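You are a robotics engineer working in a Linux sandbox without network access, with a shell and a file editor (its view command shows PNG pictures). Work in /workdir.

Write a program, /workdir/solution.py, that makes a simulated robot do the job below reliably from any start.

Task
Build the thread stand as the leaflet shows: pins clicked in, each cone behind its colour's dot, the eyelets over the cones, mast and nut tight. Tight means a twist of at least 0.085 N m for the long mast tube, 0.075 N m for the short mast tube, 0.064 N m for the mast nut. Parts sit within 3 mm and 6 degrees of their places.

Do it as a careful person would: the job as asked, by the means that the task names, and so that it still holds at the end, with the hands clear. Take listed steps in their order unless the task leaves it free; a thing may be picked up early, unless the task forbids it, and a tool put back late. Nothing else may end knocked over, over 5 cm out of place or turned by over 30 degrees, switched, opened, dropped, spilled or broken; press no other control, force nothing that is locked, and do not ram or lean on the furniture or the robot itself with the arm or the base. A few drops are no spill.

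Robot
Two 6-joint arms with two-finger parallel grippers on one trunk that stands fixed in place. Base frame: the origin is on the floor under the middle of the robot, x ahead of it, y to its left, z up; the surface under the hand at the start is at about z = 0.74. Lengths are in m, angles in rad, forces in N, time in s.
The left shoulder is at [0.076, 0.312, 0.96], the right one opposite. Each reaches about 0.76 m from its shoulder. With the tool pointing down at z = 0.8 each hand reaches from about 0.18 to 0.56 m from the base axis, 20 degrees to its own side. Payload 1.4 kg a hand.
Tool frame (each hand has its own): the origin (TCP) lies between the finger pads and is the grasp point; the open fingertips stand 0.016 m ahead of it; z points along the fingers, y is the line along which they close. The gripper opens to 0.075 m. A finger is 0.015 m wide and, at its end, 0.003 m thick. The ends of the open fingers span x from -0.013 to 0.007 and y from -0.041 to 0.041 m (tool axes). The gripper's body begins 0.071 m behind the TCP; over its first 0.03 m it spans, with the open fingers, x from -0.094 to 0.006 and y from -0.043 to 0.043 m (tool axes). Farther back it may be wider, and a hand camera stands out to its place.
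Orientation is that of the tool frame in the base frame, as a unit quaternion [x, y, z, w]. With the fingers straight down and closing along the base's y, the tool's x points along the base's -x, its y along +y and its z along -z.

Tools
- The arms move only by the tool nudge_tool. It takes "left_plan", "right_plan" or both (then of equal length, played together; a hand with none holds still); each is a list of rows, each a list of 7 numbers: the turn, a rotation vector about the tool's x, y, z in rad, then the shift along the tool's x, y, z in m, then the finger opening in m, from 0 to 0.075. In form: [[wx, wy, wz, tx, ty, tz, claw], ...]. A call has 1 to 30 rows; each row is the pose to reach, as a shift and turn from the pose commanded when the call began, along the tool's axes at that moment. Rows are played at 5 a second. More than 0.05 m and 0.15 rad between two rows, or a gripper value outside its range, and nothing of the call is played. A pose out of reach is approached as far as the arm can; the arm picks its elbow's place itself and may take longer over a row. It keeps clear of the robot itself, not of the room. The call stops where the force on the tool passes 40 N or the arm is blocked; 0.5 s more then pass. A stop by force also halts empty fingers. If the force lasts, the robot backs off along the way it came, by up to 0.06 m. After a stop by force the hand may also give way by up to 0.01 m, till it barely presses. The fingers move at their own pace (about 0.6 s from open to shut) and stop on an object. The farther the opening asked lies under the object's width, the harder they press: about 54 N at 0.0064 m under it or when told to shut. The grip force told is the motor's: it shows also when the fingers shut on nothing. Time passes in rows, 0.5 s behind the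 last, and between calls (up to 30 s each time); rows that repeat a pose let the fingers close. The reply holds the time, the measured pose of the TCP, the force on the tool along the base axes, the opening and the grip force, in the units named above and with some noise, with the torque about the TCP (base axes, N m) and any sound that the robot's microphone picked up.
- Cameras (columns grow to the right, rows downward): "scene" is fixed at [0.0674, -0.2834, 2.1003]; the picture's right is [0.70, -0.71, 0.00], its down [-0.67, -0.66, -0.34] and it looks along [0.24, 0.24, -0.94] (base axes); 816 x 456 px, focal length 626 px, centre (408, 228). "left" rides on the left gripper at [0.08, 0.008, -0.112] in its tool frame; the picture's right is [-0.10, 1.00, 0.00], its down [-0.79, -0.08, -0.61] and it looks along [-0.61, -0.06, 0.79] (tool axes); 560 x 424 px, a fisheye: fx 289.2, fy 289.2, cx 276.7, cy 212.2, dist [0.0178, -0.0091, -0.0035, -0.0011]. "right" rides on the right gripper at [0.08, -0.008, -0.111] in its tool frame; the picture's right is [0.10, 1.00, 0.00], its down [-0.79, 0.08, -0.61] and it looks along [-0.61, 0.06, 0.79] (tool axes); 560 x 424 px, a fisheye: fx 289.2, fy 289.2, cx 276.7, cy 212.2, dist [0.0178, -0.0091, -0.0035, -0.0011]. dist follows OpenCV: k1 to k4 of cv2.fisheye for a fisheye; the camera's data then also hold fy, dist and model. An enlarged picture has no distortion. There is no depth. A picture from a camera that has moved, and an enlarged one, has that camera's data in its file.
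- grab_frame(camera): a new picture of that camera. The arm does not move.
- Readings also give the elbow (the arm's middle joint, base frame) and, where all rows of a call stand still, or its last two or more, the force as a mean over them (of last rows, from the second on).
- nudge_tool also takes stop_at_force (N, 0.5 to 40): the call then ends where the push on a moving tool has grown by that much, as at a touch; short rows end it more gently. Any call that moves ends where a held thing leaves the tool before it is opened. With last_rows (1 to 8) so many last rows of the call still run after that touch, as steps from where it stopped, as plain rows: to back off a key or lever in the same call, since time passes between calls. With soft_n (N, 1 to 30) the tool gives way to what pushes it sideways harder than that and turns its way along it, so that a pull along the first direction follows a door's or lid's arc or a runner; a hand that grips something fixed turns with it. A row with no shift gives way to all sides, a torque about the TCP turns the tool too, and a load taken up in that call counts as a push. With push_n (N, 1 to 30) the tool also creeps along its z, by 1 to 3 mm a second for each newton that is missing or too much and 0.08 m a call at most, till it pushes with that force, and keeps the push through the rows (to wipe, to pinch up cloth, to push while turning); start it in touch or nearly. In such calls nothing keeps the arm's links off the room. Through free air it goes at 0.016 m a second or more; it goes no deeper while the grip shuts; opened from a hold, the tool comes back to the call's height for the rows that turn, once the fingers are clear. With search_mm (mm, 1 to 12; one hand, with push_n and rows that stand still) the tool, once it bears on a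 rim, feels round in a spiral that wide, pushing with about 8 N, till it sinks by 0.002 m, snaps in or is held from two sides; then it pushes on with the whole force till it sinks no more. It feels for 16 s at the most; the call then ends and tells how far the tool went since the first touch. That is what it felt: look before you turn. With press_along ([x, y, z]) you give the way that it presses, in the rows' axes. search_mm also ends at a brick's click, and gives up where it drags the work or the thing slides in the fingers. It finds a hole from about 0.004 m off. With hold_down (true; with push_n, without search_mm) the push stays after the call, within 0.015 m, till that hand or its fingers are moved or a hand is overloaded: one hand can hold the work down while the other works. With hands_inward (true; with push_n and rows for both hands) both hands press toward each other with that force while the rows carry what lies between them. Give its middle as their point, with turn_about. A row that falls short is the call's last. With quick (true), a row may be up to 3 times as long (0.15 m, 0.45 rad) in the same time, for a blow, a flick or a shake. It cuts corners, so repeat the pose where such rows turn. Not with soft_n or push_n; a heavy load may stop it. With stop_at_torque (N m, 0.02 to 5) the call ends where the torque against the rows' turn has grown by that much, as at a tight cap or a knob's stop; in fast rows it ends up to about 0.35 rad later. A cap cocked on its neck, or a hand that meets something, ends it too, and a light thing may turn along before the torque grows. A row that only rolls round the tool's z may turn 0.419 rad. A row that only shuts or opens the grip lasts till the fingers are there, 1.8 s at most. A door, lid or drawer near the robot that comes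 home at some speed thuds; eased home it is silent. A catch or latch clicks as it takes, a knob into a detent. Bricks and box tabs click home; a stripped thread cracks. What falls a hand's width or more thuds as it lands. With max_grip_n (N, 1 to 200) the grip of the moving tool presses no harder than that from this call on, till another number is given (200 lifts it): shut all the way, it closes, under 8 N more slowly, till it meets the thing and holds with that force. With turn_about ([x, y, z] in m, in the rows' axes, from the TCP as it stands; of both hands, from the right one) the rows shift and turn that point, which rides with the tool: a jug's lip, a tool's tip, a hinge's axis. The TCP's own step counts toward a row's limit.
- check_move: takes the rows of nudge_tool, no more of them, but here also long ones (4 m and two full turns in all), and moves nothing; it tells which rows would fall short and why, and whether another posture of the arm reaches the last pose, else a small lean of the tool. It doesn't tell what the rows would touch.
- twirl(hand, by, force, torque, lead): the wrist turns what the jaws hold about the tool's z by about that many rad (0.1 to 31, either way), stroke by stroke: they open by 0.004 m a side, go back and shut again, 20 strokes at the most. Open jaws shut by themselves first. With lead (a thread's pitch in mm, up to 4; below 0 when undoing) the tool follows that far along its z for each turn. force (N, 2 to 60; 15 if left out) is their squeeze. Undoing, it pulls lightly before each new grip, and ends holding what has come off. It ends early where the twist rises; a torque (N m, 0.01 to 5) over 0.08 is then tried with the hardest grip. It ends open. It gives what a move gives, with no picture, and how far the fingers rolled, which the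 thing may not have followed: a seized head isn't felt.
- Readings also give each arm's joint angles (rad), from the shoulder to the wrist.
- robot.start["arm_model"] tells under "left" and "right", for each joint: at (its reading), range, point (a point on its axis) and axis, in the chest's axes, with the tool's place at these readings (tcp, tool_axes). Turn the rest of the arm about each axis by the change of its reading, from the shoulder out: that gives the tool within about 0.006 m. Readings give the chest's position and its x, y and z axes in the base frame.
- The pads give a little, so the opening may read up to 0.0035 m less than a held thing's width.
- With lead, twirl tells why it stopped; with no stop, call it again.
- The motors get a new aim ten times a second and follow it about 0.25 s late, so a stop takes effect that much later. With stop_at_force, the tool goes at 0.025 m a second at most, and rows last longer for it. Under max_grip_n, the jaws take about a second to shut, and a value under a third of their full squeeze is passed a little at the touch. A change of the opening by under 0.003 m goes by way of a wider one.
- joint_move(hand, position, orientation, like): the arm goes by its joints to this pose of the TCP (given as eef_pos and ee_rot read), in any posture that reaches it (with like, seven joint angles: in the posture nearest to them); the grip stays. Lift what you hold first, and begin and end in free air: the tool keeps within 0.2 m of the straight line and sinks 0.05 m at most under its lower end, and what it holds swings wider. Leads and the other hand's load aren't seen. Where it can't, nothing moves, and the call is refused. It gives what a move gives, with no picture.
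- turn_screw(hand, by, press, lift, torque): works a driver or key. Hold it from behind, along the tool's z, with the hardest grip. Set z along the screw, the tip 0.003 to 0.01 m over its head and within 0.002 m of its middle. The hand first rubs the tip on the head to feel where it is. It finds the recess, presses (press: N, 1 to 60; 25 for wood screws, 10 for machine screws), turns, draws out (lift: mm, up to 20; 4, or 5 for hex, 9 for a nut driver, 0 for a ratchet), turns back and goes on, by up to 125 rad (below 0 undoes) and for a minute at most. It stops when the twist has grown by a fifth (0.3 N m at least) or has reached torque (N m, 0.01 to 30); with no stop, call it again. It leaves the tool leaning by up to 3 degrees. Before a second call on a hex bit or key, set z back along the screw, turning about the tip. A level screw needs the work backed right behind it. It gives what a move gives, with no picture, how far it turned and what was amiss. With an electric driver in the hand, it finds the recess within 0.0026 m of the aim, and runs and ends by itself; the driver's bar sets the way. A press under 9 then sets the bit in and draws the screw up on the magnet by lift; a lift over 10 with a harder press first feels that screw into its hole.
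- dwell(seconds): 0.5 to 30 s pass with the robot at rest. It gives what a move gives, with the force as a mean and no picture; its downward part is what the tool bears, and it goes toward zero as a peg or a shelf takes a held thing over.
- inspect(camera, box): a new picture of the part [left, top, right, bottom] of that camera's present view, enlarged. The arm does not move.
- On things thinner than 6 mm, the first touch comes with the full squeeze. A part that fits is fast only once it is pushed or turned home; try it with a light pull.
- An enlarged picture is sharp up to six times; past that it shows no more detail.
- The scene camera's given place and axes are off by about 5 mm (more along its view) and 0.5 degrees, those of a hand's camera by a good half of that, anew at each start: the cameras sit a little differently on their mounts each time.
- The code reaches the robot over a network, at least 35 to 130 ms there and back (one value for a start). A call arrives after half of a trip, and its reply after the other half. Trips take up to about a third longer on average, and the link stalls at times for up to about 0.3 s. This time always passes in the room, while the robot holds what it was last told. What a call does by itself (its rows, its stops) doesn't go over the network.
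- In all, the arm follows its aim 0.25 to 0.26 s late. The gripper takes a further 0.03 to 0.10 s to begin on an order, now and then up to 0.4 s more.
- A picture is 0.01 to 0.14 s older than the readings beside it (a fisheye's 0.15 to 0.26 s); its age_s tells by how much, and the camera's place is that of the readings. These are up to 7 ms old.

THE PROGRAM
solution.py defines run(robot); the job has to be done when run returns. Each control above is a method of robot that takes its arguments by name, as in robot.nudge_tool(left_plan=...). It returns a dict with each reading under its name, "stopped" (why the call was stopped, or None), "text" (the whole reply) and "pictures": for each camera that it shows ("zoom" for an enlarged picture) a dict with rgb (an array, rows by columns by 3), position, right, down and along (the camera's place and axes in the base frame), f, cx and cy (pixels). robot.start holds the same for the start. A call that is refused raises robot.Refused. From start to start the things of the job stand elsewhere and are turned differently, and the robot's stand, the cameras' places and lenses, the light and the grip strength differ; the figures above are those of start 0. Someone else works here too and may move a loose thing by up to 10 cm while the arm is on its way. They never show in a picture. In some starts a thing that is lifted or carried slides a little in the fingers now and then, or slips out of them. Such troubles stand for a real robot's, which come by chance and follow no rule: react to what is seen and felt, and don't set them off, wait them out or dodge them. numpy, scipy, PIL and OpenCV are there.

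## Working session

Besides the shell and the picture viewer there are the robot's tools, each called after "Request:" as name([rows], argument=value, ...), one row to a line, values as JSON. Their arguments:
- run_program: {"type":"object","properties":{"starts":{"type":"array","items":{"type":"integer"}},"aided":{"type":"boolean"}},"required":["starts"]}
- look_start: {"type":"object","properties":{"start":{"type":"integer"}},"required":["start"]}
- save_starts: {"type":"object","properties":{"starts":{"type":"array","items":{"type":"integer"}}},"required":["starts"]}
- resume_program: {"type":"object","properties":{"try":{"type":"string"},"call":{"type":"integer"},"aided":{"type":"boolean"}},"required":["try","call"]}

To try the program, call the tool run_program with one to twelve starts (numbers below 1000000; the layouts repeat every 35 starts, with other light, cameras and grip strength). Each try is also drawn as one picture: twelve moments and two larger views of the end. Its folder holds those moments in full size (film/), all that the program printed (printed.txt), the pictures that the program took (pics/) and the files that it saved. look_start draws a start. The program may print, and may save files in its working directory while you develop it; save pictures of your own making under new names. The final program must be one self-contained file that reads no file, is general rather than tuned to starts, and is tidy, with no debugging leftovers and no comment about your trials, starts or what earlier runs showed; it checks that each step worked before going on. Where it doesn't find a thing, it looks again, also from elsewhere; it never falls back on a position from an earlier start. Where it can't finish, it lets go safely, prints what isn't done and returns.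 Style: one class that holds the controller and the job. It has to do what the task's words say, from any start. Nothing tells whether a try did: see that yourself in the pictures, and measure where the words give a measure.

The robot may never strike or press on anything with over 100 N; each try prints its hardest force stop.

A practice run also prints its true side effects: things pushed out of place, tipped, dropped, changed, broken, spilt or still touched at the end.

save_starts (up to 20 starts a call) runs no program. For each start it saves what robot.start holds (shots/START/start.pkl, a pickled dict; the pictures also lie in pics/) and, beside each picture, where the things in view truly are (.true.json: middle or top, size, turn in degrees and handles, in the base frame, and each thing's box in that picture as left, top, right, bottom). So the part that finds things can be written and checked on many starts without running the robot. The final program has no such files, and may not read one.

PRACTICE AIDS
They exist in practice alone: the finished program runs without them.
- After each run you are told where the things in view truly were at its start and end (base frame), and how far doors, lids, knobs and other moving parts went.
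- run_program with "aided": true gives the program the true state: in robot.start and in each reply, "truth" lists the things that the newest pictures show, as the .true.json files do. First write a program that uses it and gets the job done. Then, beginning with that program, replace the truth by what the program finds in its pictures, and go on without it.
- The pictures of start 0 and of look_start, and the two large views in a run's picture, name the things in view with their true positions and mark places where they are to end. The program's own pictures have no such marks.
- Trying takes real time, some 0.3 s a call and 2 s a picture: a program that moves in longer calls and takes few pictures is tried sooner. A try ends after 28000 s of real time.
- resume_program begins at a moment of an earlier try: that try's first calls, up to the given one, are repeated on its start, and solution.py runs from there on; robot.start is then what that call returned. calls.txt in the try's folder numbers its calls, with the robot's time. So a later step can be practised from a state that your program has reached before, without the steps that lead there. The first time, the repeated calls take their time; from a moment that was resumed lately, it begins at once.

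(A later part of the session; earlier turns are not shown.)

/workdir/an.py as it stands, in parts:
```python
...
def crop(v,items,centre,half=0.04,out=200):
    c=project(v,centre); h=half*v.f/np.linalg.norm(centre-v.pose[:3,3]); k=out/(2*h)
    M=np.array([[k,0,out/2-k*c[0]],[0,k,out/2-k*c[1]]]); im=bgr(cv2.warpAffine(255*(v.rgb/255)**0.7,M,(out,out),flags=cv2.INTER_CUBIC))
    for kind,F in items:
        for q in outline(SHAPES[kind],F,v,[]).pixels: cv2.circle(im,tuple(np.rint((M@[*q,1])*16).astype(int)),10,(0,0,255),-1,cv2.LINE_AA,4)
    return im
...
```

```bash
cd /workdir; cat src/o_job.py
```

```text
    # ------------------------------------------------------------ taking up and putting down

    def holds(self, side):
        return not self.slipped and self.gap(side) > 0.4 * HANDLING[self.arms[side].held.kind].width

    def sight(self, side, part, frame, more=()):
        """An enlarged picture of a part in a pose, with what may hide it there."""
        return self.zoom(side, [*carry(frame, SHAPES[part.kind].cloud), *more], 25), self.screens(side, [part])

    def pick_up(self, plan):
        """Takes up a part as planned, after a last look at it. True if the hand then holds it."""
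        part, side, arm = plan.part, plan.side, self.arms[plan.side]
        handling, shape, frame = HANDLING[part.kind], SHAPES[part.kind], plan.tool @ inverse(plan.grasp)
        self.park(OTHER[side])
        if not self.travel(side, plan.tool @ pose(-STAND_OFF * UP), plan.opening):
            arm.barred.append(plan.tool)
            return False
        usual = np.array(slides(0.0025, 0.0025, 0.001) + sways(part, frame, 0.03))
        fit = fit_either(shape, frame, [self.sight(side, part, frame)], usual, usual * [1.5, 1.5, 3, 1.7, 1.7, 1.7])
        print('  pick', side, 'at', mm(frame[:3, 3]), 'axis', frame[:3, 2].round(2), 'fit', mm(fit.frame[:3, 3] - frame[:3, 3]), round(fit.share, 2), round(fit.seen))  #DBG
        hold = plan.grasp[2, 3] * UP
        confirmed = part.doubted is not None and np.abs((frame - part.doubted)[:3, 2:] * [1, 30]).max() < 0.18
        if fit.share > 0.3:
            frame = (fit.frame if part.kind == 'arm' else settled(shape, fit.frame) if lies(frame)
                     else shifted(frame, carry(fit.frame, hold) - carry(frame, hold)))
        elif fit.seen > 10 and not confirmed:
            part.doubted = frame
            self.find_again(part, frame[:3, 3])
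            return False
        part.doubted, tool = None, frame @ plan.grasp
        if self.close_in(side, tool, STAND_OFF):
            self.play(side, [self.aim(side)] * 3, 0.0, max_grip_n=handling.squeeze)
        print('  shut', mm(self.gap(side)), self.reply[side + '_finger_force'], mm(self.tool(side)[:3, 3] - tool[:3, 3]), 'trim', mm(arm.trim), self.tr(part, frame))  #DBG
        if not 0.4 * handling.width < self.gap(side) < handling.width + 0.007:
            arm.barred.append(plan.tool)
            self.draw_back(side, plan.opening)
            self.find_again(part, frame[:3, 3])
            return False
        part.frame, part.grip, arm.held, self.slipped = frame, inverse(self.tool(side)) @ frame, part, False
        part.grip[1, 3] -= carry(part.grip, hold)[1]
        self.lift(side)
        return True

    def lift(self, side):
        """Lifts the held part until it is clear: straight up, or slanting away where it stands close under the robot's trunk."""
        part = self.arms[side].held
        under = outside(self.trunk(side), carry(part.frame, SHAPES[part.kind].cloud) + LIFT * UP).min() < 0.012
        tools = shifted(self.aim(side), np.outer([0.003, 0.01, 0.02, *np.arange(LIFT, 0.12, 0.015)], [0.6 * under, 0, 1]))
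        clear = self.clearance(side, tools[3:], self.gap(side), self.surroundings(side), part) > 0.006
        self.play(side, tools[:4 + np.argmax(clear & (self.joints_for(side, tools[3:])[1] > 0.02))])

    def draw_back(self, side, opening):
        """Eases off, opens the fingers and draws them back."""
        tool = self.tool(side)
        self.play(side, [tool])
        self.play(side, [tool] * 3 + list(tool @ pose(np.outer([-0.1, -0.3, -0.6, -1, -1], STAND_OFF * UP))), opening)

    def let_go(self, side):
        part = self.arms[side].held
        part.frame, self.arms[side].held = self.frame_of(part), None
        self.draw_back(side, HANDLING[part.kind].opening)

    def spun_grasps(self, part):
        """The grasps that the present grip on a part amounts to, as the part may be turned any way about its axis."""
        return pose(turn=about(2, np.arange(0, 1 if part.kind == 'arm' else 360, 5) * DEG)) @ inverse(part.grip)

    def set_down(self, side, frames):
        """Puts the held part down in the first of some resting poses that it can be brought to."""
        part = self.arms[side].held
        self.park(OTHER[side])
        for frame in frames:
            tools = (frame if part.kind == 'arm' else levelled(frame)) @ self.spun_grasps(part)
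            efforts = self.efforts(side, part, tools[None], HANDLING[part.kind].opening, LIFT)[0]
            tool = tools[efforts.argmin()]
            if efforts.min() < np.inf and self.travel(side, shifted(tool, LIFT * UP)) and self.holds(side):
                depth = REST_DEPTH * (frame is part.home)
                self.come_down(side, tool @ part.grip, depth, (0.025, 0.016, 0.01, 0.006))
                spot = self.enter(side, tool @ part.grip, depth, PECKS) if depth else tool @ part.grip
                if spot is not None:
                    for height in (0.003, 0, -0.003):
                        self.feed(side, spot, height, 0)
                    self.let_go(side)
                    part.frame = shifted(part.frame, (spot - part.frame)[2, 3] * UP)
            if self.arms[side].held is None or not self.holds(side):
                return
        raise RuntimeError('there is no place to put down the %s' % part.kind)

    # ------------------------------------------------------------ bringing a part to its seat

    def stacked_at(self, seat):
        """The seated parts on a seat's axis."""
        return [part for part in self.parts if part.seat is not None and np.allclose(part.seat[:2, 3], seat[:2, 3])]

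    def guide_of(self, errand):
        """The seated part that another one goes onto; None for a hole."""
        return next((part for part in self.stacked_at(errand.seat) if part.kind == errand.guide), None)

    def find_guide(self, view, errand):
        """Where the top of a part's guide is due, and by how much a view shows it elsewhere (None if it does not show)."""
        guide, due = self.guide_of(errand), carry(self.plate, errand.seat[:3, 3] * [1, 1, 0])
        if guide is None:
            marks = carry(self.plate, MARKS)
            free = ~blocked(self.screens(view.side), view.pose[:3, 3], marks + 0.001 * UP, 0.002).any(axis=1)
            hits, pixels = measure_marks(view, [k for k in np.argsort(np.linalg.norm(marks - due, axis=1))[:4] if free[k]])
            print('   marks', view.side, list(map(int, hits)), mm(on_level(view, pixels, marks[hits, 2:]) - marks[hits]).tolist() if hits else '')  #DBG
            return due, on_level(view, pixels[0], marks[hits[0], 2]) - marks[hits[0]] if hits else None
        shape, frame = SHAPES[guide.kind], self.frame_of(guide)
        fit = fit_shape(shape, frame, [(view, self.screens(view.side, [guide]))],
                        slides(0.0025, 0.0025, 0.001) + sways(guide, frame, 0.015))
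        due = carry(frame, shape.height * UP)
        print('   guide', view.side, guide.kind, mm(carry(fit.frame, shape.height * UP) - due), round(fit.share, 2), round(fit.seen))  #DBG
        return due, carry(fit.frame, shape.height * UP) - due if fit.share > 0.33 else None

    def look_down(self, side, errand):
        """A sight of the held part together with the mouth of its guide, and that mouth's place."""
        part, guide = self.arms[side].held or self.arms[OTHER[side]].held, self.guide_of(errand)
        mouth = carry(self.plate, errand.seat[:3, 3] + errand.depth * UP)
        top = mouth if guide is None else carry(self.frame_of(guide), SHAPES[guide.kind].height * UP)
        more = [top - 0.03 * UP] if guide else [*(top + circle(4, 0.012)), top - [0.045, 0, 0]]
        return self.sight(side, part, self.frame_of(part), more), top

    def line_up(self, side, errand):
        """Measures with both cameras how the held part stands to its guide, and corrects the grip by it.
        Gives how far off its model this arm finds the guide."""
        part, other = self.arms[side].held, OTHER[side]
        shape, frame, tool = SHAPES[part.kind], self.frame_of(part), self.tool(side)
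        own, top = self.look_down(side, errand)
        due, offset = self.find_guide(own[0], errand)
        sights, offset = ([], np.zeros(3)) if offset is None else ([own], offset)
        eyes, points = [view.pose[:3, 3] for view, _ in sights], np.array([top, frame[:3, 3] - 0.005 * UP])
        while len(sights) < 2 and len(eyes) < 3 and self.look_at([other], points, [part, *self.stacked_at(errand.seat)], eyes, (15, 25, 35, 50)):
            view, screens = self.look_down(other, errand)[0]
            eyes.append(view.pose[:3, 3])
            seen = self.find_guide(view, errand)[1]
            if seen is not None:
                sights.append((redirected(view, due + seen, due + offset), screens))
        self.park(other)
        if len(sights) < 2 and not any(sight is own for sight in sights):
            sights.append(own)
        usual = slides(0.002, 0.002, 0.002) + sways(part, frame, 0.03)
        pivot = np.r_[np.cross(tool[:3, 1], carry(frame, shape.middle) - tool[:3, 3]), tool[:3, 1]]
        slid = usual + [0.2 * pivot] + [[*0.006 * tool[:3, k], 0, 0, 0] for k in (0, 2)]
        fit = fit_either(shape, frame, sights, usual, slid)
        print('   held', len(sights), *[(mm(f.frame[:3, 3] - frame[:3, 3]).tolist(), (f.frame[:2, 2] / DEG).round(1).tolist(), round(float(f.share), 2), round(f.seen)) for f in (fit,)], self.tr(part, fit.frame))  #DBG
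        if fit.share > 0.3:
            part.grip = inverse(tool) @ fit.frame
        return offset

    def hover(self, side, errand):
        """Brings the held part over its guide. Gives its seat, turned as suits the hand, and how far above it to let go."""
        part = self.arms[side].held
        for _ in range(4):
            grasps = self.spun_grasps(part)
            efforts, early = (row[0] for row in self.seat_efforts(side, part, errand, grasps[None]))
            k, before = efforts.argmin(), part.grip
            seat = self.plate @ errand.seat @ grasps[k] @ part.grip
            print('  hover', round(efforts[k], 2), early[k], 'heading', round(np.degrees(np.arctan2(*(seat @ inverse(before))[[0, 1], 1] * [-1, 1]))))  #DBG
            if efforts[k] == np.inf or not self.travel(side, shifted(seat, (errand.depth + HOVER) * UP) @ inverse(part.grip)) or not self.holds(side):
                break
            self.come_down(side, seat, errand.depth, (HOVER, HOVER - 0.002, HOVER - 0.004))
            seat = shifted(seat, self.line_up(side, errand))
            if apart(before, part.grip)[0] < 0.007 and np.linalg.norm(before[:3, 2] - part.grip[:3, 2]) < 4 * DEG:
                return seat, early[k]
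        return None, None

    def feed(self, side, seat, height, gains):
        """Brings the held part to a height over a pose, and gives the height that it has got to."""
        arm = self.arms[side]
        self.steer(side, shifted(seat, height * UP) @ inverse(arm.held.grip), np.array(gains))
        print('   feed', mm(height), mm(self.frame_of(arm.held)[:3, 3] - seat[:3, 3]), (self.frame_of(arm.held)[:2, 2] / DEG).round(1), self.reply[side + '_force'], mm(arm.trim))  #DBG
        return (self.frame_of(arm.held) - seat)[2, 3]

    def come_down(self, side, seat, depth, heights):
        """Lowers the held part through free air, ever more nearly over the mouth of its seat."""
        for height in heights:
            self.feed(side, seat, depth + height, (0.6, 0.6, 0.5))

    def enter(self, side, seat, depth, pecks):
        """Sets the held part down on one spot after another until it sinks into the mouth of its seat.
        Gives the seat as shifted to that spot, or None."""
        arm = self.arms[side]
        for spot in shifted(seat, pecks):
            for height in (0.005, 0.003):
                self.feed(side, spot, depth + height, (0.6, 0.6, 0))
            in_air, height, reached = arm.trim, 0.001, 0.001
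            while height > min(reached, 0.001) - 0.0058 and reached > -0.0025:
                reached = self.feed(side, spot, depth + height, (0.5, 0.5, 0) if height > -0.002 else 0) - depth
                height -= 0.002
            if not self.holds(side):
                break
            if reached <= -0.0025:
                return spot
            print('   PECK')  #DBG
            self.peek(side, arm.held)  #DBG
            arm.trim = in_air
            self.feed(side, spot, depth + 0.008, 0)
        return None

    def bear_down(self, side, tools, force):
        """Takes the tool through poses while the foot of the held part pushes down with a force."""
        arm = self.arms[side]
        angles = [pushing(arm, q, arm.held.grip[:3, 3], force) for q in self.joints_for(side, np.array(tools))[0]]
        self.play(side, true_frames(arm, np.array(angles), arm.fit)[0])

    def wiggle(self, side, tool, radius):
        """Takes the held part round a circle and twists it to and fro, as far as there is room, to free it where it binds."""
        part, phase = self.arms[side].held, np.arange(12) * np.pi / 5.5
        foot, around = (tool @ part.grip)[:3, 3], self.surroundings(side)
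        for twist in np.array([0] if HANDLING[part.kind].thread else [3] if part.kind == 'arm' else [12, 8, 4]) * DEG:
            ends = swung(self.tool(side), foot, np.array([0, -twist, twist]))
            clear = self.clearance(side, ends, self.gap(side), around)
            if clear.min() > min(0.005, clear[0] - 0.001) and self.joints_for(side, ends)[1].min() > 0.01:
                break
        print('   WIGGLE')  #DBG
        self.bear_down(side, [tool, *shifted(swung(tool, foot, twist * np.sin(2 * phase)), radius * about(2, phase)[:, :, 0]), tool], 2)

    def slide_home(self, side, seat, depth, end):
        """Lowers the held part along its guide to a height over its seat. True if it got there."""
        arm, trim = self.arms[side], self.arms[side].trim
        for height in (*np.arange(depth - 0.012, end, -0.008), end - 0.002):
            for radius in (0.002, 0.003, 0.004, None):
                reached = self.feed(side, seat, height, (0.2, 0.2, 0))
                if reached < max(height + 0.004, end + 0.002):
                    break
                arm.trim = trim
                if radius is None or not self.holds(side):
                    return False
                self.wiggle(side, shifted(seat, (reached - 0.001) * UP) @ inverse(arm.held.grip), radius)
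        arm.trim = trim
        return self.holds(side)

    def press_home(self, side, seat, depth):
        """Presses the held pin into its hole, harder and harder. True if it clicked."""
        part, clicks, height, force = self.arms[side].held, self.clicks, depth - 0.005, 2
        while force < 13 and height > -0.006 and self.clicks == clicks:
            self.bear_down(side, [shifted(seat, height * UP) @ inverse(part.grip)] * 2, force)
            reached = (self.frame_of(part) - seat)[2, 3]
            print('   press', mm(height), force, mm(self.frame_of(part)[:3, 3] - seat[:3, 3]), (self.frame_of(part)[:2, 2] / DEG).round(1), self.reply[side + '_force'])  #DBG
            height, force = min(height, reached - 0.001), force + (1 if reached < height else 2.5)
        self.feed(side, seat, height, 0)
        return self.clicks > clicks

    def lower(self, side, errand, seat, end, pecks):
        """Brings the held part from over its guide down to a height over its seat. True if it got there."""
        self.come_down(side, seat, errand.depth, (0.013, 0.01, 0.007))
        if errand.guide is None:
            due, offset = self.find_guide(self.look_down(side, errand)[0][0], errand)
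            print('   second look', None if offset is None else mm(due + offset - seat[:3, 3])[:2])  #DBG
            seat = seat if offset is None else shifted(seat, (due + offset - seat[:3, 3]) * [1, 1, 0])
        seat = self.enter(side, seat, errand.depth, pecks)
        if seat is None:
            return False
        return self.press_home(side, seat, errand.depth) if errand.kind == 'pin' else self.slide_home(side, seat, errand.depth, end)

    def mount(self, side, errand):
        """Puts the held part on its seat and lets go. Where it will not go on, it stays in the hand."""
        part = self.arms[side].held
        thread = HANDLING[part.kind].thread
        for count in (7, 7, 19, 19):
            seat, early = self.hover(side, errand)
            if seat is None:
                return
            if self.lower(side, errand, seat, thread.run if thread else early, PECKS[:count]):
                if thread:
                    self.play(side, swung(self.aim(side), seat[:3, 3], -np.arange(1, 7) * 0.13), stop_at_torque=0.2)
                self.let_go(side)
                part.seat = errand.seat
                return
            if not self.holds(side):
                return
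            rise = (seat - self.frame_of(part))[2, 3] + errand.depth + HOVER
            self.play(side, shifted(self.tool(side), np.outer(np.linspace(0, rise, 6), UP)))

    def seen_at(self, side, part, frame):
        """Looks whether a part is in a pose, if need be from more sides. Gives where it is; None if it is not about there."""
        shape, sights, best = SHAPES[part.kind], [], Record(share=0.3, frame=None)
        moves = slides(0.002, 0.002, 0.003) + sways(part, frame, 0.02)
        for attempt in range(3):
            if attempt:
                side = self.look_at(SIDES, carry(frame, shape.middle[None]), self.stacked_at(part.seat), [view.pose[:3, 3] for view, _ in sights], (15, 25, 35, 50))
            if side:
                sights.append(self.sight(side, part, frame))
                fit = fit_views(shape, frame, sights, moves)
                best = fit if fit.share > min(best.share, 0.4) else best
                print('  seen', side, mm(fit.frame[:3, 3] - frame[:3, 3]), (spin_of(fit.frame[:3, :3] @ frame[:3, :3].T) / DEG).round(1), round(fit.share, 2), round(fit.seen), self.tr(part, frame))  #DBG
            if best.share > 0.38 and not self.amiss(part, best.frame, frame):
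                break
        return best.frame

    def amiss(self, part, frame, due):
        """Whether a part that is seen in a pose has not gone all the way down, or is turned from where it belongs."""
        turn = abs(spin_of(frame[:3, :3] @ due[:3, :3].T)[2]) if part.kind == 'arm' else 0
        return frame[2, 3] - due[2, 3] > (0.0035 if HANDLING[part.kind].thread else 0.006) or turn > 2 * DEG

    # ------------------------------------------------------------ tightening

    def stroke(self, side, tools, opening):
        """Turns what the fingers pinch through some poses, lets go there and comes back. The fingers slip once it is tight.
        Gives the twist that they last bore: the torque before they open, less the joints' friction that is left after."""
        self.play(side, tools[1:], pace=0.08)
        twist = self.reply[side + '_wrist_torque'][2]
        print('   stroke', len(tools), mm(self.gap(side)), self.reply[side + '_finger_force'], twist, self.reply[side + '_force'], mm(self.tool(side)[:3, 3] - tools[-1][:3, 3]), mm(self.arms[side].trim), end=' ')  #DBG
        self.play(side, [self.aim(side)] * 2, opening)
        twist -= self.reply[side + '_wrist_torque'][2]
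        print('twist %.2f' % twist, [(t['name'][:6], t['yaw']) for t in self.truth if t['centre'][2] > 0.82 and 'cone' not in t['name']])  #DBG
        self.play(side, tools[::-1], pace=0.13)
        self.make_up(side, tools[0], 0.4)
        return twist

    def tighten(self, part):
        """Turns a threaded part, stroke by stroke, until the fingers have twice slipped at well over the twist that is asked."""
        handling, plan = HANDLING[part.kind], self.plan_strokes(part)
        thread, side, seat, sights = handling.thread, plan.side, self.frame_of(part), []
        loose = shifted(seat, thread.run * UP)
        self.park(OTHER[side])
        for grasp in plan.grasps[[-1, 0]]:
            if not self.travel(side, pose(seat[:3, 3]) @ grasp @ pose(-0.035 * UP), handling.opening):
                raise RuntimeError('the %s cannot be reached for turning' % part.kind)
            self.play(side, [self.aim(side)] * 2)
            sights.append(self.sight(side, part, loose))
        fit = fit_shape(SHAPES[part.kind], loose, sights, slides(0.0025, 0.0025, 0.001) + sways(part, loose, 0.015))
        axis = carry(fit.frame if fit.share > 0.35 else seat, handling.hold[0] * UP)[:2]
        tools = shifted(pose([*axis, seat[2, 3]]) @ plan.grasps, np.outer(np.linspace(0.0005, -0.0005, len(plan.grasps)), UP))
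        print('  tighten', side, len(tools), mm(fit.frame[:3, 3] - loose[:3, 3]), round(fit.share, 2), self.tr(part, seat))  #DBG
        turns, twists, steady = 0.0, [], self.close_in(side, tools[0], 0.035)
        while steady and sum(twist > TIGHT for twist in twists[-4:]) < 2:
            self.play(side, [tools[0]] * 2, 0.0, max_grip_n=thread.squeeze * (1.4 if turns > thread.turns + 0.8 else 1))
            steady = turns < 1.6 * thread.turns + 1 and abs(self.gap(side) - handling.width) < 0.005
            if steady:
                sweep = tools[:max(6, int(2 * np.pi * (thread.turns - turns) / STROKE_STEP) * (max(twists[-2:], default=0) < TIGHT))]
                twists.append(self.stroke(side, sweep, handling.opening))
                turns += (len(sweep) - 1) * STROKE_STEP / (2 * np.pi)
        self.draw_back(side, handling.opening)
        if not steady or turns > 0.8 * thread.turns:
            return steady
        frame = self.seen_at(side, part, seat)
        return frame is not None and not self.amiss(part, frame, seat)

    def locate_plate(self):
        """Measures anew where the plate stands, since turning the mast may shift it a little."""
        eyes = []
        for _ in range(3):
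            side = self.look_at(SIDES, MARKS[:4], (), eyes, (45, 55, 65))
            if side:
                view = self.take(side)
                eyes.append(view.pose[:3, 3])
                hits, pixels = match_marks(view)
                hits, pixels = (hits, pixels) if hits else measure_marks(view, range(4))
                if len(hits) >= 3:
                    seen, due = on_level(view, pixels, 0), MARKS[hits]
                    turn = about(2, np.angle(np.vdot(*((points - points.mean(axis=0))[:, :2] @ [1, 1j] for points in (due, seen)))))
                    self.plate = pose(seen.mean(axis=0) - turn @ due.mean(axis=0), turn)
                    print('  plate', side, len(hits), mm(self.plate[:3, 3]), np.degrees(spin_of(turn)[2]).round(2))  #DBG
                    return

    # ------------------------------------------------------------ the job

    def fit_part(self, errand):
        """Does one step of the leaflet, and sees to it that it worked."""
        thread = HANDLING[errand.kind].thread
        for _ in range(TRIES):
            self.keep_watch()
            plan = self.plan(errand)
            part, side, arm = plan.part, plan.side, self.arms[plan.side]
            print(errand.name, 't', self.reply['t'], 'call', self.calls, side, 'lean', round(np.degrees(np.arccos(-plan.grasp[2, 2]))), round(plan.effort, 1), [mm(f[:3, 3]) for f in plan.stages[:1]], 'ROUGH' * plan.rough)  #DBG
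            if not self.pick_up(plan):
                continue
            if self.holds(side) and not plan.stages:
                self.mount(side, errand)
            if arm.held and self.holds(side):
                self.set_down(side, itertools.chain(plan.stages, self.resting_places(part)))
            if arm.held or plan.rough or lies(self.frame_of(part)):
                place, arm.held = self.frame_of(part)[:3, 3], None
                self.find_again(part, place)
            if part.seat is None:
                continue
            if part.kind == 'pin':
                return
            due = shifted(self.frame_of(part), (thread.run if thread else 0) * UP)
            frame = self.seen_at(side, part, due)
            if frame is None:
                self.find_again(part, due[:3, 3])
            elif self.amiss(part, frame, due):
                part.frame, part.seat = frame, None
            elif not thread or self.tighten(part) or self.tighten(part):
                if thread:
                    self.locate_plate()
                return
            else:
                raise RuntimeError('the %s does not draw tight' % errand.name)
        raise RuntimeError('the %s does not go to its seat' % errand.name)

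    def withdraw(self):
        """Puts down whatever is still held, and takes both hands clear."""
        for side, arm in self.arms.items():
            try:
                if arm.held and self.holds(side):
                    self.set_down(side, self.resting_places(arm.held))
                self.park(side)
            except (RuntimeError, self.robot.Refused) as trouble:
                print('While withdrawing: %s.' % trouble)

    def build(self):
        left_to_do = list(ERRANDS)
        try:
            self.take_stock()
            self.stocked()  #DBG
            while left_to_do:
                self.fit_part(left_to_do[0])
                left_to_do.pop(0)
                self.checkpoint('e%d' % (len(ERRANDS) - len(left_to_do)))  #DBG
        except (RuntimeError, self.robot.Refused) as trouble:
            print('Stopped: %s. Not done: %s.' % (trouble, ', '.join(errand.name for errand in left_to_do)))
        self.withdraw()


def run(robot):
    ThreadStandBuilder(robot).build()
```

```bash
cd /workdir; python - <<'E'
from PIL import Image
ims=[Image.open(f'runs/032_start{n}/film.png') for n in (464,471,478)]
W=ims[0].width
out=Image.new('RGB',(W,400*3))
for i,im in enumerate(ims): out.paste(im.crop((0,600,W,1000)),(0,400*i))
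out.save('/tmp/ends.png')
E
cat src/m_class.py | sed -n 1,330p
```

```text
# ---------------------------------------------------------------- the arm's errors and bulk

FIT_SPREAD = np.r_[np.array([8, 1, 1, 3, 2, 2]) * DEG, [0.06] * 3, [0.0015] * 3, [0.35 * DEG] * 3, [0.012] * 3]
STIFFNESS = np.array([200, 200, 200, 12, 12, 12])
LINK_RADIUS, FAR = 0.045, 0.03
TABLE_HEIGHT = 0.74


def true_frames(arm, q, fit):
    """Where the tool and the camera truly are at these read joint angles, by a fit of the arm's errors."""
    tool = shifted(arm.root, fit[6:9]) @ forward(arm.links, q + joint_errors(arm, q, fit)) @ pose(fit[9:12])
    return tool, tool @ pose(turn=spin(fit[12:15])) @ arm.eye


def joint_errors(arm, q, fit):
    """Fixed offsets, and sag that grows with each pitch joint's lever to the hand's weight."""
    tool, chain = forward(arm.links, q, joints=True)
    lever = (chain[..., 3:4, :] + 0.06 * tool[..., None, :3, 2] - chain[..., :3, :])[..., :2]
    errors = np.zeros(np.shape(q)) + fit[:6]
    errors[..., 1:4] += (0.015 + fit[15:18]) * (lever[..., 0] * np.cos(q[..., :1]) + lever[..., 1] * np.sin(q[..., :1]))
    return errors


def fit_errors(arm):
    """The arm's errors that best explain all its sightings of the plate's marks.
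    The pattern within a picture counts for more than its place, which the joints' play blurs."""
    q = np.array([s.q for s in arm.sightings])
    owner = np.concatenate([[k] * len(s.points) for k, s in enumerate(arm.sightings)])
    points, seen = (np.vstack([getattr(s, name) for s in arm.sightings]) for name in ('points', 'rays'))
    weights = (np.eye(len(owner)) - 0.82 * (owner[:, None] == owner) / np.bincount(owner)[owner]) / 0.001

    def misses(scaled):
        cameras = true_frames(arm, q, scaled * FIT_SPREAD)[1][owner]
        due = unit(np.einsum('nij,ni->nj', cameras[:, :3, :3], points - cameras[:, :3, 3]))
        return np.r_[(weights @ (due - seen)).ravel(), scaled]

    return least_squares(misses, arm.fit / FIT_SPREAD, loss='soft_l1', f_scale=3, max_nfev=25).x * FIT_SPREAD


def information(arm, q):
    """What a sighting of the plate's marks from each of some postures tells about the arm's errors."""
    seen = np.array([unit(carry(inverse(true_frames(arm, q, arm.fit + step * FIT_SPREAD)[1]), MARKS)) for step in 1e-3 * np.eye(19, 18)])
    slopes = (seen[:18] - seen[18]).reshape(18, len(q), 3 * len(MARKS)) / (1e-3 * 0.004)
    return np.einsum('anm,bnm->nab', slopes, slopes)


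def pushing(arm, q, point, force):
    """The angles that the soft joints have to aim at, for a point on the tool to push straight down with a force."""
    heights = carry(forward(arm.links, q + 1e-4 * np.eye(7, 6)), point)[:, 2]
    return q - force * (heights[:6] - heights[6]) / 1e-4 / STIFFNESS


def base_of(arm):
    """The robot's base frame, by where an arm's shoulder turns out to be."""
    return swung(shifted(arm.root, arm.fit[6:9]), carry(arm.root, arm.links.foot) + arm.fit[6:9], arm.fit[0])


def link_balls(arm, q):
    """Points along the arm from the elbow to the wrist."""
    chain = carry(arm.root, forward(arm.links, q, joints=True)[1]) + arm.fit[6:9]
    return np.clip(1 - np.abs(np.subtract.outer([0.5, 1, 1.25, 1.5, 1.75, 2, 3, 4], range(5))), 0, 1) @ chain


# ---------------------------------------------------------------- the controller and the job

class ThreadStandBuilder:

    def __init__(self, robot):
        self.robot = robot
        self.reply = start = robot.start
        chest = pose(start['chest position'], np.array(start['chest axes']).T)
        self.arms = {}
        for side in SIDES:
            model, lens = start['arm_model'][side], view_of(start['pictures'][side])
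            tool = chest @ pose(model['tcp'], Rotation.from_matrix(np.array(model['tool_axes']).T).as_matrix())
            mount = inverse(tool) @ lens.told
            self.arms[side] = Record(links=links_of(start, side), root=pose([-0.4, 0, TABLE - TABLE_HEIGHT]), fit=np.zeros(18),
                                     sightings=[], lens=lens, mount=mount, eye=mount, eye_shifts=[], masks={},
                                     aim=tool, trim=np.zeros(3), opening=OPEN, held=None, barred=[])
        self.plate, self.base = np.eye(4), None
        self.stud = Record(kind='stud', colour=None, frame=pose(STUD), seat=pose(STUD))
        self.parts = [self.stud] + [Record(kind=kind, colour=colour, frame=None, seat=None, home=None, doubted=None, lost_at=None) for kind, colour in KIT]
        self.fixtures = [BENCH.cloud]
        self.leaflet = ANY_LEAFLET / 1000
        self.first_views = []
        self.searching = True
        self.clicks = 0
        self.slipped = False

    # ------------------------------------------------------------ readings

    def call(self, name, **arguments):
        reply = getattr(self.robot, name)(**arguments)
        if 'left_eef_pos' in reply:
            self.reply = reply
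        self.clicks += any(sound in str(reply.get('heard')) for sound in ('snap', 'click'))
        self.slipped |= 'left the tool' in str(reply.get('stopped'))
        return reply

    def read(self, side):
        return pose(self.reply[side + '_eef_pos'], Rotation.from_quat(self.reply[side + '_ee_rot']).as_matrix())

    def gap(self, side):
        return self.reply[side + '_finger_gap']

    def to_true(self, side, read):
        arm = self.arms[side]
        return true_frames(arm, backward(arm.links, read)[0], arm.fit)[0]

    def joints_for(self, side, tool):
        """The joint angles to be read where the tool truly has these poses, and the room to their limits."""
        arm = self.arms[side]
        q, room = backward(arm.links, inverse(shifted(arm.root, arm.fit[6:9])) @ tool @ pose(-arm.fit[9:12]))
        q = q - joint_errors(arm, q, arm.fit)
        return q, np.minimum(room, np.minimum(q - arm.links.limits[:, 0], arm.links.limits[:, 1] - q).min(axis=-1))

    def tool(self, side):
        return self.to_true(side, self.read(side))

    def aim(self, side):
        """Where a hand's present command is meant to bring it."""
        return shifted(self.to_true(side, self.arms[side].aim), -self.arms[side].trim)

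    def frame_of(self, part):
        for side, arm in self.arms.items():
            if arm.held is part:
                return self.tool(side) @ part.grip
        return part.frame if part.seat is None else self.plate @ part.seat

    def known(self, skip=()):
        """The shape and pose of each part whose place is known."""
        return [(SHAPES[part.kind], self.frame_of(part)) for part in self.parts
                if part.frame is not None and not any(part is one for one in skip)]

    # ------------------------------------------------------------ moving

    def commands(self, side, poses):
        """The poses to ask for, so that the tool comes to these true ones."""
        arm = self.arms[side]
        return forward(arm.links, self.joints_for(side, shifted(np.reshape(poses, (-1, 4, 4)), arm.trim))[0])

    def rows(self, side, commands, opening):
        steps = inverse(self.arms[side].aim) @ np.array(commands)
        return np.c_[spin_of(steps[:, :3, :3]), steps[:, :3, 3], np.full(len(steps), opening)]

    def play(self, side, poses, opening=None, pace=0.2, **options):
        """Takes the tool through true poses with the fingers at one opening. True if nothing stopped it.
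        pace is the most that one of the big joints may turn in a row."""
        arm = self.arms[side]
        arm.opening = arm.opening if opening is None else opening
        rows = []
        for ends in itertools.pairwise([arm.aim, *self.commands(side, poses)]):
            (distance, angle), swing = apart(*ends), np.ptp(backward(arm.links, np.array(ends))[0][:, :4], axis=0).max()
            count = max(1, int(np.ceil(max(distance / 0.049, angle / 0.147, min(swing, 1) / pace))))
            rows.extend(between(*ends, np.arange(1, count + 1) / count))
        while rows:
            plan = self.rows(side, rows[:30], arm.opening)
            count = int(np.argmax(np.r_[np.linalg.norm(plan[:, :3], axis=1), 9] > 2.8))
            reply = self.call('nudge_tool', **{side + '_plan': plan[:count].tolist()}, **options)
            arm.aim, rows = rows[count - 1], rows[count:]
            distance, angle = apart(arm.aim, self.read(side))
            if reply['stopped'] or ('out of reach' in reply['text'] and (distance > 0.005 or angle > 2 * DEG)):
                arm.aim = self.read(side)
                return False
        return True

    def make_up(self, side, tool, gains):
        """Trims the coming commands by a share of what the soft joints have left over, at the fingers or at the foot of what they hold."""
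        arm = self.arms[side]
        point = arm.held.grip[:3, 3] if arm.held else np.zeros(3)
        miss = carry(tool, point) - carry(self.tool(side), point)
        arm.trim = np.clip(arm.trim + gains * miss.clip(-0.008, 0.008), -0.015, 0.015)
        return np.linalg.norm(miss)

    def steer(self, side, tool, gains=0.7):
        """Goes to a pose near by and comes to rest there. Gives how far off it is."""
        return self.make_up(side, tool, gains) if self.play(side, [tool] * 2) else np.inf

    def close_in(self, side, tool, stand_off):
        """Brings the open fingers along their length to a pose. True if nothing was in their way."""
        trim = self.arms[side].trim
        for step, back in enumerate((*np.arange(stand_off - 0.008, 0.002, -0.009), 0, 0, 0)):
            miss = self.steer(side, tool @ pose(-back * UP))
            if miss > (0.007 if step > 1 else 0.02):
                self.arms[side].trim = trim
                return False
            if back == 0 and miss < 0.001:
                break
        return True

    # ------------------------------------------------------------ keeping clear

    def surroundings(self, side, skip=(), alone=False, berth=0.025):
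        """What a hand has to keep clear of, as balls and big solids. The other arm is given a berth; alone leaves it out."""
        arm, other = self.arms[side], self.arms[OTHER[side]]
        clouds = self.fixtures + [carry(frame, shape.cloud) for shape, frame in self.known([arm.held, *skip])]
        balls = [np.pad(np.vstack(clouds), ((0, 0), (0, 1)))]
        if not alone:
            links = link_balls(other, backward(other.links, other.aim)[0])
            balls += [np.c_[carry(self.aim(OTHER[side]), HAND_BALLS[:, :3]), HAND_BALLS[:, 3] + berth],
                      np.c_[links, np.full(len(links), LINK_RADIUS + berth)]]
        solids = [*GROUND, WALL, faces_of(1000 * self.leaflet), *self.trunk(side)]
        solids += [UNSEEN] * self.searching
        return Record(centres=np.vstack(balls)[:, :3].T.copy(), radii=np.vstack(balls)[:, 3], few=np.vstack([balls[0][::19], *balls[1:]]),
                      solids=np.array(solids))

    def trunk(self, side):
        return solids_at(TRUNK.solids, base_of(self.arms[side]) if self.base is None else self.base)

    def clearance(self, side, tools, gap, around, load=None):
        """How near the arm comes to anything at each of these poses, up to FAR; load is a held part."""
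        solids, corners = gripper(gap).solids, gripper(gap).corners
        if load:
            solids = np.vstack([solids, solids_at(SHAPES[load.kind].solids, load.grip)])
            corners = np.vstack([corners, carry(load.grip, SHAPES[load.kind].cloud[::3])])
        low, high = corners.min(axis=0)[:, None] - FAR, corners.max(axis=0)[:, None] + FAR
        links = link_balls(self.arms[side], self.joints_for(side, tools)[0])
        rooms = np.minimum(outside(around.solids, carry(tools, corners)).min(axis=1) + 0.003,
                           (cdist(links.reshape(-1, 3), around.few[:, :3]) - around.few[:, 3]).reshape(len(tools), -1).min(axis=1) - LINK_RADIUS)
        for k in np.flatnonzero(rooms > -0.002):
            local = tools[k, :3, :3].T @ (around.centres - tools[k, :3, 3:])
            near = np.maximum(low - local, local - high).max(axis=0) < around.radii
            rooms[k] = min(rooms[k], (outside(solids, local[:, near].T) - around.radii[near]).min(initial=FAR))
        return np.minimum(rooms, FAR)

    def way_to(self, side, goal, gap):
        """Poses that lead through free air to a goal, round whatever is in the way; None if there are none."""
        arm = self.arms[side]
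        ends, load = np.array([self.aim(side), goal]), arm.held
        first, last = self.joints_for(side, ends)[0]
        crowded, tight = (self.clearance(side, ends, gap, self.surroundings(side, alone=alone), load) - 0.002 for alone in (False, True))
        around = self.surroundings(side, berth=0.025 + min(0, (crowded - tight.clip(max=0.012)).min()))

        def poses(q):
            return true_frames(arm, q, arm.fit)[0]

        def leg(a, b, step):
            distance, angle = apart(*poses(np.array([a, b])))
            count = int(max(distance / 0.045, angle / 0.135, np.abs(b - a).max() / 0.16) / step) + 1
            return poses(np.linspace(a, b, count + 1)[1:])

        def free(a, b):
            tools = leg(a, b, 0.35)
            away = np.linalg.norm(tools[:, None, :3, 3] - ends[:, :3, 3], axis=2)
            needed = np.minimum(tight + 0.6 * away, tight.clip(0, 0.012) + 0.15 * away).min(axis=1).clip(max=0.022)
            return all((self.clearance(side, tools[k::5], gap, around, load) >= needed[k::5]).all() for k in range(min(5, len(tools))))

        def vias(end, count):
            shifts = [up * UP - back * end[:3, 2] for up in (0, 0.03, 0.06, 0.1, 0.15, 0.22) for back in (0, 0.05, 0.1)]
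            tools = [shifted(end, np.array(shifts[1:]))]
            if count:
                random = np.random.default_rng(1)
                places = end[:3, 3] + random.normal([-0.05, 0, 0.1], [0.07, 0.1, 0.06], (count, 3))
                tools.append(pose(places, spin(random.normal(0, 0.4, (count, 3))) @ end[:3, :3]))
            q, room = self.joints_for(side, np.vstack(tools))
            return list(q[room > 0.02])

        for count in (0, 30, 150):
            outs, ins, known = [first] + vias(ends[0], count), [last] + vias(ends[1], count), {}
            ways = sorted(itertools.product(range(len(outs)), range(len(ins))), key=lambda way: sum(
                np.abs(b - a).max() + 0.1 * np.any(a != b) for a, b in itertools.pairwise([first, outs[way[0]], ins[way[1]], last])))
            for i, j in ways:
                legs = ((('out', i), first, outs[i]), ((i, j), outs[i], ins[j]), (('in', j), ins[j], last))
                legs = [(key, a, b) for key, a, b in legs if np.any(a != b)]
                if all(known[key] if key in known else known.setdefault(key, free(a, b)) for key, a, b in legs[::2] + legs[1:2]):
                    return [tool for _, a, b in legs for tool in (*leg(a, b, 1), poses(b))] or [goal]
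                if len(known) > 400:
                    break
        return None

    def travel(self, side, goal, opening=None):
        """Takes the hand through free air to a pose. True if it got there."""
        way = self.way_to(side, goal, max(self.gap(side), opening or 0))
        arrived = way is not None and self.play(side, way, opening)
        if arrived:
            self.make_up(side, goal, 0.4)
        return arrived

    def park(self, side, opening=None):
        """Takes a hand out of the way, high up on its own side."""
        rest = self.to_true(side, pose([0.27, 0.37 * SIGN[side], 1.04], leaning(0.2 * SIGN[side], 0.2)))
        for _ in range(4):
            if apart(self.aim(side), rest)[0] < 0.02 or self.travel(side, rest, opening):
                return
            self.play(side, shifted(self.tool(side), 0.025 * UP))
        raise RuntimeError('the %s hand could not get out of the way' % side)

    # ------------------------------------------------------------ looking

    def place_view(self, view):
        arm = self.arms[view.side]
        view.tool, view.pose = true_frames(arm, view.q, arm.fit)
        if view.bend is not None:
            view.free = view.past_hand * unhidden(view, view.pose, self.trunk(view.side))
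        return view

    def take(self, side, box=None):
        """A picture from a hand's camera, whole or enlarged, with the pose that it was truly taken from."""
        arm = self.arms[side]
        if box is None:
            view = view_of(self.call('grab_frame', camera=side)['pictures'][side])
        else:
            view = view_of(self.call('inspect', camera=side, box=[int(round(v)) for v in box])['pictures']['zoom'])
        view.side, view.past_hand = side, self.free_mask(side)
        view.q = backward(arm.links, view.told @ inverse(arm.mount))[0]
        return self.place_view(view)

    def zoom(self, side, points, margin=20):
        """An enlarged picture that shows these points."""
        arm = self.arms[side]
        pixels = to_pixels(arm.lens, carry(inverse(self.tool(side) @ arm.eye), np.reshape(points, (-1, 3))))
        size = np.array(arm.lens.rgb.shape[1::-1])
        low = np.clip(pixels.min(axis=0) - margin, 0, size - 30)
        return self.take(side, [*low, *np.clip(pixels.max(axis=0) + margin, low + 30, size)])

    def free_mask(self, side):
        """Which pixels of a hand's camera see past its own gripper."""
        arm, gap = self.arms[side], round(self.gap(side) / 0.003) * 0.003
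        if gap not in arm.masks:
            arm.masks[gap] = unhidden(arm.lens, arm.eye, gripper(gap).solids[:8])
        return arm.masks[gap]

    def screens(self, side, skip=(), own=True):
        """The solids that may hide something from a hand's camera."""
        other = OTHER[side]
        return np.vstack([solids_at(gripper(self.gap(side)).solids[:7 * own], self.tool(side)), self.trunk(side),
                          solids_at(gripper(self.gap(other)).solids, self.tool(other))]
                         + [solids_at(shape.solids, frame) for shape, frame in self.known(skip)])
```

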